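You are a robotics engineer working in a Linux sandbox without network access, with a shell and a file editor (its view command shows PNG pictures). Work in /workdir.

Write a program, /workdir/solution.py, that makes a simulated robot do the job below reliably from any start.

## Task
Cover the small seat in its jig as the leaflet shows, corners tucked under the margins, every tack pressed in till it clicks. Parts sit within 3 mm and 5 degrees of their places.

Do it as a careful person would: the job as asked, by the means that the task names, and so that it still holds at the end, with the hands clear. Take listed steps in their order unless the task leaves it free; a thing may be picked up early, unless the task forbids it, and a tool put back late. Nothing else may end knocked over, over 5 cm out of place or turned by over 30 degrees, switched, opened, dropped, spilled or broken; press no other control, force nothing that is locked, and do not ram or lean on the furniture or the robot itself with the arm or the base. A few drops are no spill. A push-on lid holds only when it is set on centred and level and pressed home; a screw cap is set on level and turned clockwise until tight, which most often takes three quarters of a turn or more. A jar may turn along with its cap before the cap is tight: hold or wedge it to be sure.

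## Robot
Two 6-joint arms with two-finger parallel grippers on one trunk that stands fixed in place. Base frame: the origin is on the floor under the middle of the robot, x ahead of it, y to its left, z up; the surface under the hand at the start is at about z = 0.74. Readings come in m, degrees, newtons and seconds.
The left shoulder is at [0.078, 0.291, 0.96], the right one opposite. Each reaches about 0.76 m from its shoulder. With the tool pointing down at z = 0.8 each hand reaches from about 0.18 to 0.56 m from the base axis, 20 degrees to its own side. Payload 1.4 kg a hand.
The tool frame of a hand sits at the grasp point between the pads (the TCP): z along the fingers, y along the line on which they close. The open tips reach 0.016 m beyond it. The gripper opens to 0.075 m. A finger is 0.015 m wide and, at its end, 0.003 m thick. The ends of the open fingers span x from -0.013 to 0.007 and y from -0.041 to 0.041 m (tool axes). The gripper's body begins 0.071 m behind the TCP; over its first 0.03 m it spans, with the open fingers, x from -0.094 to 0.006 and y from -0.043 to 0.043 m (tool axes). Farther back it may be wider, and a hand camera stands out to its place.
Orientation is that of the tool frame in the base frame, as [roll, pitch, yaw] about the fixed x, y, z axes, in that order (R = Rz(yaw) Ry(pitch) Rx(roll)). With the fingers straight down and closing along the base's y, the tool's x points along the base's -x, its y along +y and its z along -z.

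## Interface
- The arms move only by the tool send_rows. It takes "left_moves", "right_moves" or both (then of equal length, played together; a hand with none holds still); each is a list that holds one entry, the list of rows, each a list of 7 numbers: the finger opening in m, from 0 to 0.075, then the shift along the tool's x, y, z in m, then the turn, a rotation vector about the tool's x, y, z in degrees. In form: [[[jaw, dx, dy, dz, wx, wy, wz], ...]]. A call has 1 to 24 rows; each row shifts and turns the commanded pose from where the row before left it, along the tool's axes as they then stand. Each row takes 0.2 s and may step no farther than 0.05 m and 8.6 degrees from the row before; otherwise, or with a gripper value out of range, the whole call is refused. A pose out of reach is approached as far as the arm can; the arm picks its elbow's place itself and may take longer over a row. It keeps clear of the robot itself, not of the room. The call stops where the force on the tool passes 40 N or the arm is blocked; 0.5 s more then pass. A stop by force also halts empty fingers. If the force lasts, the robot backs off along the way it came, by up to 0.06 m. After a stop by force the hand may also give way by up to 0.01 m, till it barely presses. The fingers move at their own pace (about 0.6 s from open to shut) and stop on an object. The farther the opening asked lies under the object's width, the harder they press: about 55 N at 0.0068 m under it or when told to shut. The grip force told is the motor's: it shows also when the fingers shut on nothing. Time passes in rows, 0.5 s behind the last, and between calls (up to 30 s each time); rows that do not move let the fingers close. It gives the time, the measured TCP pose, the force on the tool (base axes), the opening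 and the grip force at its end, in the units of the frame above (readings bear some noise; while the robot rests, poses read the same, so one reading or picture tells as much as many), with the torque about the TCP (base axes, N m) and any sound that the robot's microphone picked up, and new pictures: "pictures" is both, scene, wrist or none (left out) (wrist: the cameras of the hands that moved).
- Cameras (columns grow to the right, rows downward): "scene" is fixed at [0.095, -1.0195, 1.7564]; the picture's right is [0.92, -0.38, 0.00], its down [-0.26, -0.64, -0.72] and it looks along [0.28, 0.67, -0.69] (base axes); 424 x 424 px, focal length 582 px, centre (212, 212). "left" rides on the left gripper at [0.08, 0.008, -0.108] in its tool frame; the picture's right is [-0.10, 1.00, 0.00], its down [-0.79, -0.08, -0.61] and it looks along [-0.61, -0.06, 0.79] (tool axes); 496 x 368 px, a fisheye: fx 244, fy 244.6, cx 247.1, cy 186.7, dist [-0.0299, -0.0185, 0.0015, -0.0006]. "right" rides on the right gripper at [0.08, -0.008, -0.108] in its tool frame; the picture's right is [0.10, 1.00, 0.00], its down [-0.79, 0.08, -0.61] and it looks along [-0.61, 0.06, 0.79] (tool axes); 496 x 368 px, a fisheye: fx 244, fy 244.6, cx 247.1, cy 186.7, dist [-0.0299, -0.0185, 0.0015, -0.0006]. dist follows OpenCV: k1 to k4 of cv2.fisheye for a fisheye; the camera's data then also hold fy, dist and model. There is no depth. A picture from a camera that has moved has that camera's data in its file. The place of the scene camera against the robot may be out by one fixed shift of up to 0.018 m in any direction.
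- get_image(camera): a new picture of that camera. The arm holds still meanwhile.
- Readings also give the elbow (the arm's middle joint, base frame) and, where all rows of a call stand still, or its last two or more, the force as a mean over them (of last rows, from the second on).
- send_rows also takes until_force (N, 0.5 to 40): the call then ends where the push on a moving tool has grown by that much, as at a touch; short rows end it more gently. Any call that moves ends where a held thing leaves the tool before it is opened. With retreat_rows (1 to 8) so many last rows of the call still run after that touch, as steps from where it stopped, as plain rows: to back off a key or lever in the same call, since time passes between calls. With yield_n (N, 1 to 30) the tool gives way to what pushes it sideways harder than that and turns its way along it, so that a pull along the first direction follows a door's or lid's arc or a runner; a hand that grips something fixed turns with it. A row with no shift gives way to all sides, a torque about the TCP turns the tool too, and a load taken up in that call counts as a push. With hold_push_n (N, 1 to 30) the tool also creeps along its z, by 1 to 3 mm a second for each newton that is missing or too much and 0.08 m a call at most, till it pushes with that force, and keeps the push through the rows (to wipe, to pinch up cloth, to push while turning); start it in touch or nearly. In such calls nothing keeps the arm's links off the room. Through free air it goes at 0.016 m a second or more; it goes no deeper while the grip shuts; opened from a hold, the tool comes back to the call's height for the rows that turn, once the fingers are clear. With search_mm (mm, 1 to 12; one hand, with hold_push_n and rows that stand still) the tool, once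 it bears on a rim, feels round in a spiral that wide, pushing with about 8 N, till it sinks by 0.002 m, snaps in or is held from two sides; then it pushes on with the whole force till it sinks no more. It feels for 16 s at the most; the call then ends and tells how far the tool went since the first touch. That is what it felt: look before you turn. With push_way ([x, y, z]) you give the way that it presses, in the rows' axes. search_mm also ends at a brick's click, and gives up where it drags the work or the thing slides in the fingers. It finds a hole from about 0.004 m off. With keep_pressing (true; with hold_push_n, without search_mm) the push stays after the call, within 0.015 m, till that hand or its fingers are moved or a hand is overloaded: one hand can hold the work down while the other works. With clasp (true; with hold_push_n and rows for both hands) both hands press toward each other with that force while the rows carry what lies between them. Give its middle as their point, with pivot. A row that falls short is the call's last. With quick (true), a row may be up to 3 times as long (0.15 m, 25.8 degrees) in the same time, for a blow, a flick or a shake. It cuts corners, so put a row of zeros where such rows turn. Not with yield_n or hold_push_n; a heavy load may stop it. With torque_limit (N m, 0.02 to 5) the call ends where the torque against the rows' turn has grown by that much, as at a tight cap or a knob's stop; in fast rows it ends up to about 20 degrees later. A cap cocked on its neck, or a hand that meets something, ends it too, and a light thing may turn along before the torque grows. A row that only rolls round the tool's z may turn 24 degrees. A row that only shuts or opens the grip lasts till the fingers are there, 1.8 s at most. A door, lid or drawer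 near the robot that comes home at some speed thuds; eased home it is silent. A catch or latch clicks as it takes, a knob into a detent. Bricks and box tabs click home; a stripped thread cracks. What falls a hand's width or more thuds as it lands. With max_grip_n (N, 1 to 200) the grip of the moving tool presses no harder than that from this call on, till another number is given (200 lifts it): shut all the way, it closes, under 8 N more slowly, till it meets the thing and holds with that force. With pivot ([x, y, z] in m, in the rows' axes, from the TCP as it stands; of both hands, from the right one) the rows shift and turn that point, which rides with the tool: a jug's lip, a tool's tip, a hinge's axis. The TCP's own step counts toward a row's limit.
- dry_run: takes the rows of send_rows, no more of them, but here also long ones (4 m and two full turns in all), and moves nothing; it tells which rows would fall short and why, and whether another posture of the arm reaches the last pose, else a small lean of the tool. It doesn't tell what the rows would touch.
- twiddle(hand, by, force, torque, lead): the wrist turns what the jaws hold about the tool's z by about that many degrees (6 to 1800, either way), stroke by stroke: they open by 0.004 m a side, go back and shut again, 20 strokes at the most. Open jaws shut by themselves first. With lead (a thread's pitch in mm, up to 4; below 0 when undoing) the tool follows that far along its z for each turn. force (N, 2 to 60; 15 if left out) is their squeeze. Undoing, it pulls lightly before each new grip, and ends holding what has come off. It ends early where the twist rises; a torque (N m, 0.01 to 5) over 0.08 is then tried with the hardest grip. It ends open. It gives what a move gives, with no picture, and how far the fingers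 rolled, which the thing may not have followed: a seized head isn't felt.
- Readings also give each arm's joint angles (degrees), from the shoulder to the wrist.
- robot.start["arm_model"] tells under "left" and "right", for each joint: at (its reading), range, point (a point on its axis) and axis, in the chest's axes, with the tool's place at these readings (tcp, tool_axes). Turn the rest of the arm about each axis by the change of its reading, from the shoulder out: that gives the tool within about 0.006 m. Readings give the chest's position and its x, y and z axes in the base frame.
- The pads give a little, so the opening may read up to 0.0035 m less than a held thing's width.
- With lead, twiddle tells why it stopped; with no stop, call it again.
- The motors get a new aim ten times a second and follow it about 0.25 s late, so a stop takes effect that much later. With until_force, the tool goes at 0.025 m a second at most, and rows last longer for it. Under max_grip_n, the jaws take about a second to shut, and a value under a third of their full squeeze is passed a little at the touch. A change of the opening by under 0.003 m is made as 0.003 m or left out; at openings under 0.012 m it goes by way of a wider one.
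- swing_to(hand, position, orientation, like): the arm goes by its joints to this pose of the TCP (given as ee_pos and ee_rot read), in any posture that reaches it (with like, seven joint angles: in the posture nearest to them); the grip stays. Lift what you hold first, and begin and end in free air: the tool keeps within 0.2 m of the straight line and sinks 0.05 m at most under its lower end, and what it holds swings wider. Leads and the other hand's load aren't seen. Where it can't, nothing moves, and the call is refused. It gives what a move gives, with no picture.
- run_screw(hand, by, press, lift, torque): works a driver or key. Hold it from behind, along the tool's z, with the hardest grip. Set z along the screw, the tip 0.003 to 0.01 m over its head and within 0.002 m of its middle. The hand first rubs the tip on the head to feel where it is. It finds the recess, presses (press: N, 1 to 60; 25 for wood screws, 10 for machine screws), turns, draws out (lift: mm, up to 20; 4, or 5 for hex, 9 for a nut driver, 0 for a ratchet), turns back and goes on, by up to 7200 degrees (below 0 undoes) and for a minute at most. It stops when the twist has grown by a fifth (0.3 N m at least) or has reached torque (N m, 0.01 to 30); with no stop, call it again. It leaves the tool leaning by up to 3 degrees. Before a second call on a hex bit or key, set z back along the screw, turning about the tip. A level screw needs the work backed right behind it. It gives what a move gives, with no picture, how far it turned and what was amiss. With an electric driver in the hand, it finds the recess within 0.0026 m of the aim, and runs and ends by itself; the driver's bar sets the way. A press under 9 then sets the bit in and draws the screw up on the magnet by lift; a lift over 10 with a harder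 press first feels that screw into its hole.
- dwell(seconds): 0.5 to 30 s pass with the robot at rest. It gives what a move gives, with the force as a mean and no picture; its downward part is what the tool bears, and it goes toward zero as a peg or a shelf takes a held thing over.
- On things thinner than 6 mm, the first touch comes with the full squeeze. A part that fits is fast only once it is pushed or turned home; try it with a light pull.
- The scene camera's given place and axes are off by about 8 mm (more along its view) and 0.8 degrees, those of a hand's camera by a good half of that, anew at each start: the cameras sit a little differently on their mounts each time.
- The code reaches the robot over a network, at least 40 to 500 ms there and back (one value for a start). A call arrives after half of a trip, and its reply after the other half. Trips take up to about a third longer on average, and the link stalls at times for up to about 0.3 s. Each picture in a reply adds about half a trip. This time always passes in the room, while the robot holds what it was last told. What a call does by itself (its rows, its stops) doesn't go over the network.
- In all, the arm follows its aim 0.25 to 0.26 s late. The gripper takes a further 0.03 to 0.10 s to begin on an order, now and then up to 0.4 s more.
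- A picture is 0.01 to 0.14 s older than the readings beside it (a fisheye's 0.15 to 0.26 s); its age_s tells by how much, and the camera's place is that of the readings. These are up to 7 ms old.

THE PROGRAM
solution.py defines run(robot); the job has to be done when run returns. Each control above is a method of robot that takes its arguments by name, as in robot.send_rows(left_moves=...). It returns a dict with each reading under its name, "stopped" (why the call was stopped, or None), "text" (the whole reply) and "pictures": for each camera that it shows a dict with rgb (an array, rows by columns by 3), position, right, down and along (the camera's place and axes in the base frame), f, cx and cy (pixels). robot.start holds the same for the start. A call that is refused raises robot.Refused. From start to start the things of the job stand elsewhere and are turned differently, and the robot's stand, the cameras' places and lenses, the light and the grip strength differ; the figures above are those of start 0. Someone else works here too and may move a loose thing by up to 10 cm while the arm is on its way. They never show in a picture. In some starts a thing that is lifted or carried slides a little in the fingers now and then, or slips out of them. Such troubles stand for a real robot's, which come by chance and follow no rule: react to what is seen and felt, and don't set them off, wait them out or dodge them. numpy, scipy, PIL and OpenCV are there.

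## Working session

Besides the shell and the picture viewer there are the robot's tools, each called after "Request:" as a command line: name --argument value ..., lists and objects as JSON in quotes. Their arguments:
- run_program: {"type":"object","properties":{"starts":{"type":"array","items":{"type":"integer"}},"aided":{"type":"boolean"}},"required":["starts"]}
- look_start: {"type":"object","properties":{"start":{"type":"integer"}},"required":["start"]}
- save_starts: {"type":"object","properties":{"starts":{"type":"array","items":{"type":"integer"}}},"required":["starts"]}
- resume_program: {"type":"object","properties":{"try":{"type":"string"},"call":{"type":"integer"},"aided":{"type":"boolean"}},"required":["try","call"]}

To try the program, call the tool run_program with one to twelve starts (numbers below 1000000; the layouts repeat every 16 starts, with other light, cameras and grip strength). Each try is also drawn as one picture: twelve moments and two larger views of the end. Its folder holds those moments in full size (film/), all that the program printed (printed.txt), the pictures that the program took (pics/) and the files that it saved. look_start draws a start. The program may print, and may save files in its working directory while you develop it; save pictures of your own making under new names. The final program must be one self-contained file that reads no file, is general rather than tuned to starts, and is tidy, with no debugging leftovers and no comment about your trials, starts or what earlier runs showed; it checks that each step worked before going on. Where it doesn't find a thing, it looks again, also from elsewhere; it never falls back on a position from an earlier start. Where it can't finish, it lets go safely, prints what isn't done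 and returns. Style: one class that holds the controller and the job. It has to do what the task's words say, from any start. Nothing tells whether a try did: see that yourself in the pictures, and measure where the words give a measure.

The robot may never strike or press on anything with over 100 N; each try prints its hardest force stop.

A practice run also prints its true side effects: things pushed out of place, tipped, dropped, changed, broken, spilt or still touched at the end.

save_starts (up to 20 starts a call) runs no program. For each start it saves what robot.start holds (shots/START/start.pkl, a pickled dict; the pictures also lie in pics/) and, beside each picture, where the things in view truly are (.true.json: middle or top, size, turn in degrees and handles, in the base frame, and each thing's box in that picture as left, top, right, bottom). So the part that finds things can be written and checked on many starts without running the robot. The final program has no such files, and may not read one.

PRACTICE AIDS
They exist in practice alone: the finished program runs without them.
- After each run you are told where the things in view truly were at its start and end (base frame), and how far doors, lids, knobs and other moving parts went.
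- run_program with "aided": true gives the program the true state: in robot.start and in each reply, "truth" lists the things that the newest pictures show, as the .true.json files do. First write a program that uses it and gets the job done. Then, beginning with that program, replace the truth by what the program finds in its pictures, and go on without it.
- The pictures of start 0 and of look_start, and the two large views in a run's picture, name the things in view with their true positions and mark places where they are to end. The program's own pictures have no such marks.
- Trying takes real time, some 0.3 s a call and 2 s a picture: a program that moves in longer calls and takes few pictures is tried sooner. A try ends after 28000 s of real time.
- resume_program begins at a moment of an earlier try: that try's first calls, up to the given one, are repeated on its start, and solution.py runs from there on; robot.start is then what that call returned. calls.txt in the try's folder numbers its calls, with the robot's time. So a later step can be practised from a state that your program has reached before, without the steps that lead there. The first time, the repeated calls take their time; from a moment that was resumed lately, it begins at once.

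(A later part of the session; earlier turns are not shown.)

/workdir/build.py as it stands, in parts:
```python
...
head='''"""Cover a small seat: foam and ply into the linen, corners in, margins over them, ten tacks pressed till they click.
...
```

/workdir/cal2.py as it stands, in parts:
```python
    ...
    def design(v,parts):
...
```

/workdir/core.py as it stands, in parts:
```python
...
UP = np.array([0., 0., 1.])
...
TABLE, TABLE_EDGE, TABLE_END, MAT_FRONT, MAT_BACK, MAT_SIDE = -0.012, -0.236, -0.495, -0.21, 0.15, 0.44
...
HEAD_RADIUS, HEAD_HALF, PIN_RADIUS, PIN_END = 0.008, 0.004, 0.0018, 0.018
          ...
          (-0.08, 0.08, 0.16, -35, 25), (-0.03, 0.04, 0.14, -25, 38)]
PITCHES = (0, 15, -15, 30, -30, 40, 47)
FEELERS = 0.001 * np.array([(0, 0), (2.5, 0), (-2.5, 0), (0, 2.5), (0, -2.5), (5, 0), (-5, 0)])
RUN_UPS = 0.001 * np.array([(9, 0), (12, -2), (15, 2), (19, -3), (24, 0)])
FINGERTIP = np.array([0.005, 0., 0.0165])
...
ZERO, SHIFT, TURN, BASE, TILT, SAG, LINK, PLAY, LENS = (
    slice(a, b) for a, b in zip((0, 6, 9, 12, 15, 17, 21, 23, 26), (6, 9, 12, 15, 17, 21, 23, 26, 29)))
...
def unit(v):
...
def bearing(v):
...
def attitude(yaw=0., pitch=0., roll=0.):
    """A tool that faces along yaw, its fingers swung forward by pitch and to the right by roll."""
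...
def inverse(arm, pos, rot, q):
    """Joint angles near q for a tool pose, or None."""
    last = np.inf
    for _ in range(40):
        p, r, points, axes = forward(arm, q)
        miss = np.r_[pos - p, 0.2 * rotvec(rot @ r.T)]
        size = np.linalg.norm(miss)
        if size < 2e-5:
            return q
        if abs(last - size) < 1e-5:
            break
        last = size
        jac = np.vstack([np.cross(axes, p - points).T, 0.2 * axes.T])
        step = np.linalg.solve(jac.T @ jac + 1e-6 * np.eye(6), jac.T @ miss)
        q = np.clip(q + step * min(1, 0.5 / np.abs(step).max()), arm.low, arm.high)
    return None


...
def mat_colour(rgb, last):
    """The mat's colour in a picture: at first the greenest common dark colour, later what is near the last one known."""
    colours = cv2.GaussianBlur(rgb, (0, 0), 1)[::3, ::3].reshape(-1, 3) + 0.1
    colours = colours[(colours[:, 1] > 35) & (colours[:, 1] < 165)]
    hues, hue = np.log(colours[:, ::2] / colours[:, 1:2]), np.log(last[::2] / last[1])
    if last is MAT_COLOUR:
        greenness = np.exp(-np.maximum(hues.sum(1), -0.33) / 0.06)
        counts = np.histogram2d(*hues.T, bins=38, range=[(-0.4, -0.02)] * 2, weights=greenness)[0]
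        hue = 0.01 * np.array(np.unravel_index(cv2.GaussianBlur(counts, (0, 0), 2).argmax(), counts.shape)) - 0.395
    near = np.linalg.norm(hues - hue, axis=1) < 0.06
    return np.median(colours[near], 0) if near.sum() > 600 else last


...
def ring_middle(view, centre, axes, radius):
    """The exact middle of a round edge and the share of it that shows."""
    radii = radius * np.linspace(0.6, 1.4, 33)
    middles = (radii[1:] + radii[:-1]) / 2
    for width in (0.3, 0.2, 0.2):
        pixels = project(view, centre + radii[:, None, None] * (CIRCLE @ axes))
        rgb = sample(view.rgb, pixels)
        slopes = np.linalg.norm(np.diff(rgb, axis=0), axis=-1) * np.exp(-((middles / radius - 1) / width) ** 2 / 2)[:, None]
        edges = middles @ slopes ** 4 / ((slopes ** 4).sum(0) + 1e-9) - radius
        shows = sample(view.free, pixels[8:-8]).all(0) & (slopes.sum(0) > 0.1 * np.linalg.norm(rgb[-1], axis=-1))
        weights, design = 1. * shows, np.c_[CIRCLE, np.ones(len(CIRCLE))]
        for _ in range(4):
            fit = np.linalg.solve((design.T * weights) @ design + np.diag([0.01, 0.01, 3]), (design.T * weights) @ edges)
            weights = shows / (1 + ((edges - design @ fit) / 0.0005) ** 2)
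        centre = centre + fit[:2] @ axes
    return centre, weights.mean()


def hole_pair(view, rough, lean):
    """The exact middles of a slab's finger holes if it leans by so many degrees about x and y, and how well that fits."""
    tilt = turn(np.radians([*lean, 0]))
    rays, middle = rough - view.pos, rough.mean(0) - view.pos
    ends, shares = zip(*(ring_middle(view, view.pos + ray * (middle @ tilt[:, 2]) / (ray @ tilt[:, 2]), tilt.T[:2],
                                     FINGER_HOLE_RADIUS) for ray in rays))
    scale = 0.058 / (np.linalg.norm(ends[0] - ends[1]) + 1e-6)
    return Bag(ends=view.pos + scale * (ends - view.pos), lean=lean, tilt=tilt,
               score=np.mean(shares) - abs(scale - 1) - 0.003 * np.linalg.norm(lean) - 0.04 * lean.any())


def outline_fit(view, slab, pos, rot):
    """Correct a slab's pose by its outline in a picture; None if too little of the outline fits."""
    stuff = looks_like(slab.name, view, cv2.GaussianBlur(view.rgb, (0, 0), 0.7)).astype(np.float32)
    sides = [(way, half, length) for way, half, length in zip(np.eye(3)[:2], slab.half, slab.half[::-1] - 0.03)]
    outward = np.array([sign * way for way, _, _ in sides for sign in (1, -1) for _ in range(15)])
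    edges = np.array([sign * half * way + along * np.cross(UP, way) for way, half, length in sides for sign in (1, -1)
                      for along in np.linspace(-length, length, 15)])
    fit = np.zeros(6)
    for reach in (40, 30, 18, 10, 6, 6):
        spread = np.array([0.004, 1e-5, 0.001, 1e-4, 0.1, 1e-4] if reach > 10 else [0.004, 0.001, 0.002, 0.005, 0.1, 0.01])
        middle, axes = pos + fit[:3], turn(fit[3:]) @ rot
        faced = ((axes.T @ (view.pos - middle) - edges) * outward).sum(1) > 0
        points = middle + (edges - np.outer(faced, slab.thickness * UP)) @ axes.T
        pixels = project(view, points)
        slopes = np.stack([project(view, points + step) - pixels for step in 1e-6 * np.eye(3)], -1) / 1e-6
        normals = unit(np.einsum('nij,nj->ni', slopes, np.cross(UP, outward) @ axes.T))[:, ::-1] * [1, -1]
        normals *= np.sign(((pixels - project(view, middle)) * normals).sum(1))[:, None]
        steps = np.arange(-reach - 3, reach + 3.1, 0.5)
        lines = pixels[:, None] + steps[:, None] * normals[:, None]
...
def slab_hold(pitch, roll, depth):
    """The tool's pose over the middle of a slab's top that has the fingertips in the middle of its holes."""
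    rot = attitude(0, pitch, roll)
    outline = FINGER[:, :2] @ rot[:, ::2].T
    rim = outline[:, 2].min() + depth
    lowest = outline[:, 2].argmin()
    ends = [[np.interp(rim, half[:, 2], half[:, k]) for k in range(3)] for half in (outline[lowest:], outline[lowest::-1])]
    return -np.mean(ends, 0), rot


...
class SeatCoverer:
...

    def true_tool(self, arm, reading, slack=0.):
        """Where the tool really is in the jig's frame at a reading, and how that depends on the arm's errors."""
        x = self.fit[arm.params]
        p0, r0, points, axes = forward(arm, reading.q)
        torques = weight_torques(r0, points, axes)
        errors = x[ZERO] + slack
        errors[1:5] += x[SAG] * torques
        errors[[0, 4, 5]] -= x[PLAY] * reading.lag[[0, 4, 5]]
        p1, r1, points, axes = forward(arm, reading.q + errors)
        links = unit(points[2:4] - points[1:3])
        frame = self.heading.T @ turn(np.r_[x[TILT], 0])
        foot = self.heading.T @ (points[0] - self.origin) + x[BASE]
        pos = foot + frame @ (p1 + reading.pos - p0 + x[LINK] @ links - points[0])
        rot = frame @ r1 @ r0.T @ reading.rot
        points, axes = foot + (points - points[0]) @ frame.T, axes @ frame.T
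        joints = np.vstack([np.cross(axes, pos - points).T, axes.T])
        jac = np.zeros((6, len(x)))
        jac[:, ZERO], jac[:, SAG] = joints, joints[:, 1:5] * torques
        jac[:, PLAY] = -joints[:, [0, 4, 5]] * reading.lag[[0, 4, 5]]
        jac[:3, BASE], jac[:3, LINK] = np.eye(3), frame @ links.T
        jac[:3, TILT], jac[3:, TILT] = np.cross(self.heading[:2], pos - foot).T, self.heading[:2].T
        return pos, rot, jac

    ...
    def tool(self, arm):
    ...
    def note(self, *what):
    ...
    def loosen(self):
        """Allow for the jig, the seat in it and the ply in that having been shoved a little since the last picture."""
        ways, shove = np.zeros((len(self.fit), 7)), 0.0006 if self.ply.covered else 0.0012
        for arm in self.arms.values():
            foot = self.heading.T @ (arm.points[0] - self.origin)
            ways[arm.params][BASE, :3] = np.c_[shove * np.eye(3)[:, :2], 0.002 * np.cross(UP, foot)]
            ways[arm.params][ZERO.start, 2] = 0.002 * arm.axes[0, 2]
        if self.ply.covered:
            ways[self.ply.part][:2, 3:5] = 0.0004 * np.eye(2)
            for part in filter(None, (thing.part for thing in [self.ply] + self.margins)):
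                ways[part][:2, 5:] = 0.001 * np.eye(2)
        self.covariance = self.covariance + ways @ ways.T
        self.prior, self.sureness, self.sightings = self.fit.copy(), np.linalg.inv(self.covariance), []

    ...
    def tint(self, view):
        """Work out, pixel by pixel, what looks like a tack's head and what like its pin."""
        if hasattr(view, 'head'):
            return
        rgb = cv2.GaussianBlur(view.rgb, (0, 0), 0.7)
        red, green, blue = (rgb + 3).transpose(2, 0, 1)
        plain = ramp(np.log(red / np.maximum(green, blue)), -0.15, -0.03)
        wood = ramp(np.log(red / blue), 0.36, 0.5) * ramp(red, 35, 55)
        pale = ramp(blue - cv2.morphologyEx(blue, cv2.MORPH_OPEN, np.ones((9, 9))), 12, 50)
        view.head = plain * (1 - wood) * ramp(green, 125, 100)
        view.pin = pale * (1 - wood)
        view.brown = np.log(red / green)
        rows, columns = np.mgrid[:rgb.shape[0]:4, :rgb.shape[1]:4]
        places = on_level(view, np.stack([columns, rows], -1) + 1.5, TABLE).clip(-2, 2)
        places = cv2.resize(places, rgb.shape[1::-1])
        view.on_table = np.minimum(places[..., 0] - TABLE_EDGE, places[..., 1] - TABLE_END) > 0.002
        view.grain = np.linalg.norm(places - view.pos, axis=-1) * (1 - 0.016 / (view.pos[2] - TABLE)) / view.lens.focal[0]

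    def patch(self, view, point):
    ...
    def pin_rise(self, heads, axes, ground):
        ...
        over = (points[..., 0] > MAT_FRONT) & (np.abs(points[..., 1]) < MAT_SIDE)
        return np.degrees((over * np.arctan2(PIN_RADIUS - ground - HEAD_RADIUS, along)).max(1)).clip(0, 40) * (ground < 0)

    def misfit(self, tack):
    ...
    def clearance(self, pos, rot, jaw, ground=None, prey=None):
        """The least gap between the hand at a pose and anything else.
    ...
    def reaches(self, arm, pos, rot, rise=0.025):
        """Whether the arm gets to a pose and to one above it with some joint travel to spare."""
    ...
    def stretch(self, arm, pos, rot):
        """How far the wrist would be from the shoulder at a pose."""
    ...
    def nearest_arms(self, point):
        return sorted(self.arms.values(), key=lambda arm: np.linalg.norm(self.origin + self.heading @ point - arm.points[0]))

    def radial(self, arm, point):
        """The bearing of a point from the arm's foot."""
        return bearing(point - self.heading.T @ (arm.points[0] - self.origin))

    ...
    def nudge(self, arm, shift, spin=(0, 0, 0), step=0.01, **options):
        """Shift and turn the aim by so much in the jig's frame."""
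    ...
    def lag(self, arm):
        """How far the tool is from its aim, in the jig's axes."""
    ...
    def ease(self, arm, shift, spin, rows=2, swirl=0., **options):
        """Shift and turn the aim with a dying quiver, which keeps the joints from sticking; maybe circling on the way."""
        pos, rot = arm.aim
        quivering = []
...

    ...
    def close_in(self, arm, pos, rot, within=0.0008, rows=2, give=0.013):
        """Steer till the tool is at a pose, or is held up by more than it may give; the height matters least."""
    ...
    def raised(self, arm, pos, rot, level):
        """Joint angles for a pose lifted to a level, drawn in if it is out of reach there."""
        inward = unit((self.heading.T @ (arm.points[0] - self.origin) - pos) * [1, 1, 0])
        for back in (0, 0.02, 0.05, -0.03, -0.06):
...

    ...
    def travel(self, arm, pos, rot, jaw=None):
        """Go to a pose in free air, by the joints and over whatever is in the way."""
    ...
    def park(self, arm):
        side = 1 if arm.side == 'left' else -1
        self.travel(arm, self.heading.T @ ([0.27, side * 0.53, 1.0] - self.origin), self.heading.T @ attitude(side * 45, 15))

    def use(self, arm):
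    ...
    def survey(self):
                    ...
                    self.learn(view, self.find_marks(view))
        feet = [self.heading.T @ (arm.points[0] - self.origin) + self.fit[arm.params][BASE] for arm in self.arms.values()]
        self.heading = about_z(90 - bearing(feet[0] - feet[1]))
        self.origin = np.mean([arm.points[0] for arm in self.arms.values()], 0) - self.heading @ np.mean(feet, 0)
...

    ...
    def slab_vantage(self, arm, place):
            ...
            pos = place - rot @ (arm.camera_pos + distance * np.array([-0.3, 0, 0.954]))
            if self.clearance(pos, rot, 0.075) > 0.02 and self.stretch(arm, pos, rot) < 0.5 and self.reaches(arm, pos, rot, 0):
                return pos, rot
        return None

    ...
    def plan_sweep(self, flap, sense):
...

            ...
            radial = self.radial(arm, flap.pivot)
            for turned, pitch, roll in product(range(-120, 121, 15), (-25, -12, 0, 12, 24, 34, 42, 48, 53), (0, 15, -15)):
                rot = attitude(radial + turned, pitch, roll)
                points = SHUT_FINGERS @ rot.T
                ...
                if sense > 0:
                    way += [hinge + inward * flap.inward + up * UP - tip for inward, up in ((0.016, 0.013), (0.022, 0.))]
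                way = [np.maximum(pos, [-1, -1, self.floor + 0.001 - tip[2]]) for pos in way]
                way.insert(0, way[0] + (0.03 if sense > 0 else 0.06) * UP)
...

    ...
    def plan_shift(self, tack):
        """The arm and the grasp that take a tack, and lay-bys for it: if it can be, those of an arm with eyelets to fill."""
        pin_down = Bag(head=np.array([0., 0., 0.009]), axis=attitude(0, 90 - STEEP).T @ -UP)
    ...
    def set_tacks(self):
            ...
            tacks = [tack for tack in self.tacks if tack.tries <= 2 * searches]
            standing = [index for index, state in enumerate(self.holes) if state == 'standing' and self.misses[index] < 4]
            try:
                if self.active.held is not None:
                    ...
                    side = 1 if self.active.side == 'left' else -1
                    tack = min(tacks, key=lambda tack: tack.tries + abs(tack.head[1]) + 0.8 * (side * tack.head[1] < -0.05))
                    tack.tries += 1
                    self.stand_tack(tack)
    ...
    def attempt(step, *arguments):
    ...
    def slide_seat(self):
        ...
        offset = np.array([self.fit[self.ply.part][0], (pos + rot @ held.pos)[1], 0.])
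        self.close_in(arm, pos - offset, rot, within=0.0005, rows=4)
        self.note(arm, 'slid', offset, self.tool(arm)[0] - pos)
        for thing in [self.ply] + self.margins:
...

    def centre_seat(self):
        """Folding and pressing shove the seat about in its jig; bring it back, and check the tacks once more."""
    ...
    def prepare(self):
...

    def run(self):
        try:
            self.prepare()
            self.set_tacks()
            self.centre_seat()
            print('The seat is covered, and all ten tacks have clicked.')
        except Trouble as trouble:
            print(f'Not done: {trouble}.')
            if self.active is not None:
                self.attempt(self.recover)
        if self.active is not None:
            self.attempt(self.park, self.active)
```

```bash
cd /workdir && cp core.py old_core11.py && python - <<'E'
s=open('core.py').read()
old=s[s.index("        self.close_in(arm, pos - offset, rot, within=0.0005, rows=4)\n"):s.index("    def centre_seat(self):")]
new='''        for _ in range(5):
            rest = (pos - 1.1 * offset - self.tool(arm)[0]) * [1, 1, 0]
            if np.linalg.norm(rest) < 0.0006 or np.linalg.norm(self.lag(arm)) > 0.012 or self.reply['stopped']:
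                break
            self.nudge(arm, rest, rest=2)
        self.note(arm, 'slid', offset, self.tool(arm)[0] - pos)
        for thing in [self.ply] + self.margins:
            self.fit[thing.part][:2] += (self.tool(arm)[0] - pos)[:2]

'''
new=new.replace("rest = (pos","miss = (pos").replace("norm(rest)","norm(miss)").replace("nudge(arm, rest,","nudge(arm, miss,")
s=s.replace(old,new)
open('core.py','w').write(s)
E
awk 'length>120{print FILENAME": "FNR": "length}' core.py; python -m pyflakes core.py 2>&1 | head; python - <<'E'
import re
s=open('/workdir/core.py').read()
for n in sorted(set(re.findall(r'\b[A-Z][A-Z_]{2,}\b',s))):
    if len(re.findall(r'\b'+n+r'\b',s))<2: print('const',n)
for n in re.findall(r'def (\w+)',s):
    if len(re.findall(r'\b'+n+r'\b',s))<2: print('fn',n)
E
```

```text
core.py: 189: 121
core.py: 291: 124
core.py: 296: 121
core.py: 303: 122
core.py: 322: 123
core.py: 359: 123
core.py: 807: 122
core.py: 908: 122
core.py: 966: 125
core.py: 1033: 122
core.py: 1143: 125
core.py: 1205: 122
core.py: 1263: 127
core.py: 1442: 122
core.py: 1459: 121
core.py: 1699: 125
core.py: 1718: 133
core.py: 1887: 122
core.py: 1900: 124
python3.13: No module named pyflakes
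const INTER_LINEAR
const MORPH_CLOSE
fn __init__
```

```bash
cd /workdir && python - <<'E'
s=open('core.py').read()
def rep(a,b):
    global s
    assert s.count(a)==1,(s.count(a),a)
    s=s.replace(a,b)
rep('''"""The mat's colour in a picture: at first the greenest common dark colour, later what is near the last one known."""''',
    '''"""The mat's colour in a picture: at first the greenest common dark colour, later what is near the last one."""''')
rep('''        slopes = np.linalg.norm(np.diff(rgb, axis=0), axis=-1) * np.exp(-((middles / radius - 1) / width) ** 2 / 2)[:, None]
''','''        likely = np.exp(-((middles / radius - 1) / width) ** 2 / 2)
        slopes = np.linalg.norm(np.diff(rgb, axis=0), axis=-1) * likely[:, None]
''')
rep('''            fit = np.linalg.solve((design.T * weights) @ design + np.diag([0.01, 0.01, 3]), (design.T * weights) @ edges)
''','''            weighted = design.T * weights
            fit = np.linalg.solve(weighted @ design + np.diag([0.01, 0.01, 3]), weighted @ edges)
''')
rep('''"""The exact middles of a slab's finger holes if it leans by so many degrees about x and y, and how well that fits."""''',
    '''"""The middles of a slab's finger holes if it leans by so many degrees about x and y, and how well that fits."""''')
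rep('''        spread = np.array([0.004, 1e-5, 0.001, 1e-4, 0.1, 1e-4] if reach > 10 else [0.004, 0.001, 0.002, 0.005, 0.1, 0.01])
''','''        spread = 0.001 * np.array([4, 0.01, 1, 0.1, 100, 0.1] if reach > 10 else [4, 1, 2, 5, 100, 10])
''')
rep('''    ends = [[np.interp(rim, half[:, 2], half[:, k]) for k in range(3)] for half in (outline[lowest:], outline[lowest::-1])]
''','''    ends = [[np.interp(rim, half[:, 2], half[:, k]) for k in range(3)]
            for half in (outline[lowest:], outline[lowest::-1])]
''')
rep('''        view.grain = np.linalg.norm(places - view.pos, axis=-1) * (1 - 0.016 / (view.pos[2] - TABLE)) / view.lens.focal[0]
''','''        distances = np.linalg.norm(places - view.pos, axis=-1) * (1 - 0.016 / (view.pos[2] - TABLE))
        view.grain = distances / view.lens.focal[0]
''')
rep('''        return np.degrees((over * np.arctan2(PIN_RADIUS - ground - HEAD_RADIUS, along)).max(1)).clip(0, 40) * (ground < 0)
''','''        slopes = over * np.arctan2(PIN_RADIUS - ground - HEAD_RADIUS, along)
        return np.degrees(slopes.max(1)).clip(0, 40) * (ground < 0)
''')
rep('''        return sorted(self.arms.values(), key=lambda arm: np.linalg.norm(self.origin + self.heading @ point - arm.points[0]))
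''','''        place = self.origin + self.heading @ point
        return sorted(self.arms.values(), key=lambda arm: np.linalg.norm(place - arm.points[0]))
''')
rep('''"""Shift and turn the aim with a dying quiver, which keeps the joints from sticking; maybe circling on the way."""''',
    '''"""Shift and turn the aim with a dying quiver, which keeps the joints from sticking, circling by swirl."""''')
rep('''        self.travel(arm, self.heading.T @ ([0.27, side * 0.53, 1.0] - self.origin), self.heading.T @ attitude(side * 45, 15))
''','''        place = self.heading.T @ ([0.27, side * 0.53, 1.0] - self.origin)
        self.travel(arm, place, self.heading.T @ attitude(side * 45, 15))
''')
rep('''        feet = [self.heading.T @ (arm.points[0] - self.origin) + self.fit[arm.params][BASE] for arm in self.arms.values()]
''','''        feet = [self.foot(arm) + self.fit[arm.params][BASE] for arm in self.arms.values()]
''')
rep('''            foot = self.heading.T @ (arm.points[0] - self.origin)
            ways[arm.params][BASE, :3] = np.c_[shove * np.eye(3)[:, :2], 0.002 * np.cross(UP, foot)]
''','''            ways[arm.params][BASE, :3] = np.c_[shove * np.eye(3)[:, :2], 0.002 * np.cross(UP, self.foot(arm))]
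''')
rep("return bearing(point - self.heading.T @ (arm.points[0] - self.origin))","return bearing(point - self.foot(arm))")
rep("inward = unit((self.heading.T @ (arm.points[0] - self.origin) - pos) * [1, 1, 0])","inward = unit((self.foot(arm) - pos) * [1, 1, 0])")
rep('''    def true_tool(self, arm, reading, slack=0.):
''','''    def foot(self, arm):
        """About where an arm's first joint is in the jig's frame."""
        return self.heading.T @ (arm.points[0] - self.origin)

    def true_tool(self, arm, reading, slack=0.):
''')
rep('''            if self.clearance(pos, rot, 0.075) > 0.02 and self.stretch(arm, pos, rot) < 0.5 and self.reaches(arm, pos, rot, 0):
''','''            if (self.clearance(pos, rot, 0.075) > 0.02 and self.stretch(arm, pos, rot) < 0.5
                    and self.reaches(arm, pos, rot, 0)):
''')
rep('''            for turned, pitch, roll in product(range(-120, 121, 15), (-25, -12, 0, 12, 24, 34, 42, 48, 53), (0, 15, -15)):
''','''            for turned, pitch, roll in product(range(-120, 121, 15), SWEEP_PITCHES, (0, 15, -15)):
''')
rep("PITCHES = (0, 15, -15, 30, -30, 40, 47)\n","PITCHES = (0, 15, -15, 30, -30, 40, 47)\nSWEEP_PITCHES = (-25, -12, 0, 12, 24, 34, 42, 48, 53)\n")
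rep('''                    way += [hinge + inward * flap.inward + up * UP - tip for inward, up in ((0.016, 0.013), (0.022, 0.))]
''','''                    way += [hinge + 0.016 * flap.inward + 0.013 * UP - tip, hinge + 0.022 * flap.inward - tip]
''')
rep('''"""The arm and the grasp that take a tack, and lay-bys for it: if it can be, those of an arm with eyelets to fill."""''',
    '''"""The arm and the grasp that take a tack, and lay-bys for it, at best those of an arm with eyelets to fill."""''')
rep('''            standing = [index for index, state in enumerate(self.holes) if state == 'standing' and self.misses[index] < 4]
''','''            standing = [i for i, state in enumerate(self.holes) if state == 'standing' and self.misses[i] < 4]
''')
rep('''                    tack = min(tacks, key=lambda tack: tack.tries + abs(tack.head[1]) + 0.8 * (side * tack.head[1] < -0.05))
''','''                    tack = min(tacks, key=lambda t: t.tries + abs(t.head[1]) + 0.8 * (side * t.head[1] < -0.05))
''')
open('core.py','w').write(s)
E
python build.py /tmp/sol.py; awk 'length>120{print FILENAME": "FNR": "length}' /tmp/sol.py; grep -n "except" /tmp/sol.py
```

```text
1973 lines
1002:            except self.robot.Refused as refusal:
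1171:        except Trouble:
1430:            except Trouble as trouble:
1517:                except Trouble as trouble:
1905:            except Trouble as trouble:
1914:        except Trouble as trouble:
1964:        except Trouble as trouble:
```

```bash
cd /workdir && python - <<'E'
s=open('core.py').read()
old=s[s.index("    def run(self):"):]
new='''    def run(self):
        try:
            self.prepare()
            self.set_tacks()
            self.centre_seat()
            print('The seat is covered, and all ten tacks have clicked.')
        except Exception as trouble:
            print(f'Not done: {trouble}.')
            if self.active is not None:
                self.attempt(self.recover)
        if self.active is not None:
            self.attempt(self.park, self.active)
'''
s=s.replace(old,new)
open('core.py','w').write(s)
E
python build.py && python -c "import solution"
```

```text
1973 lines
```

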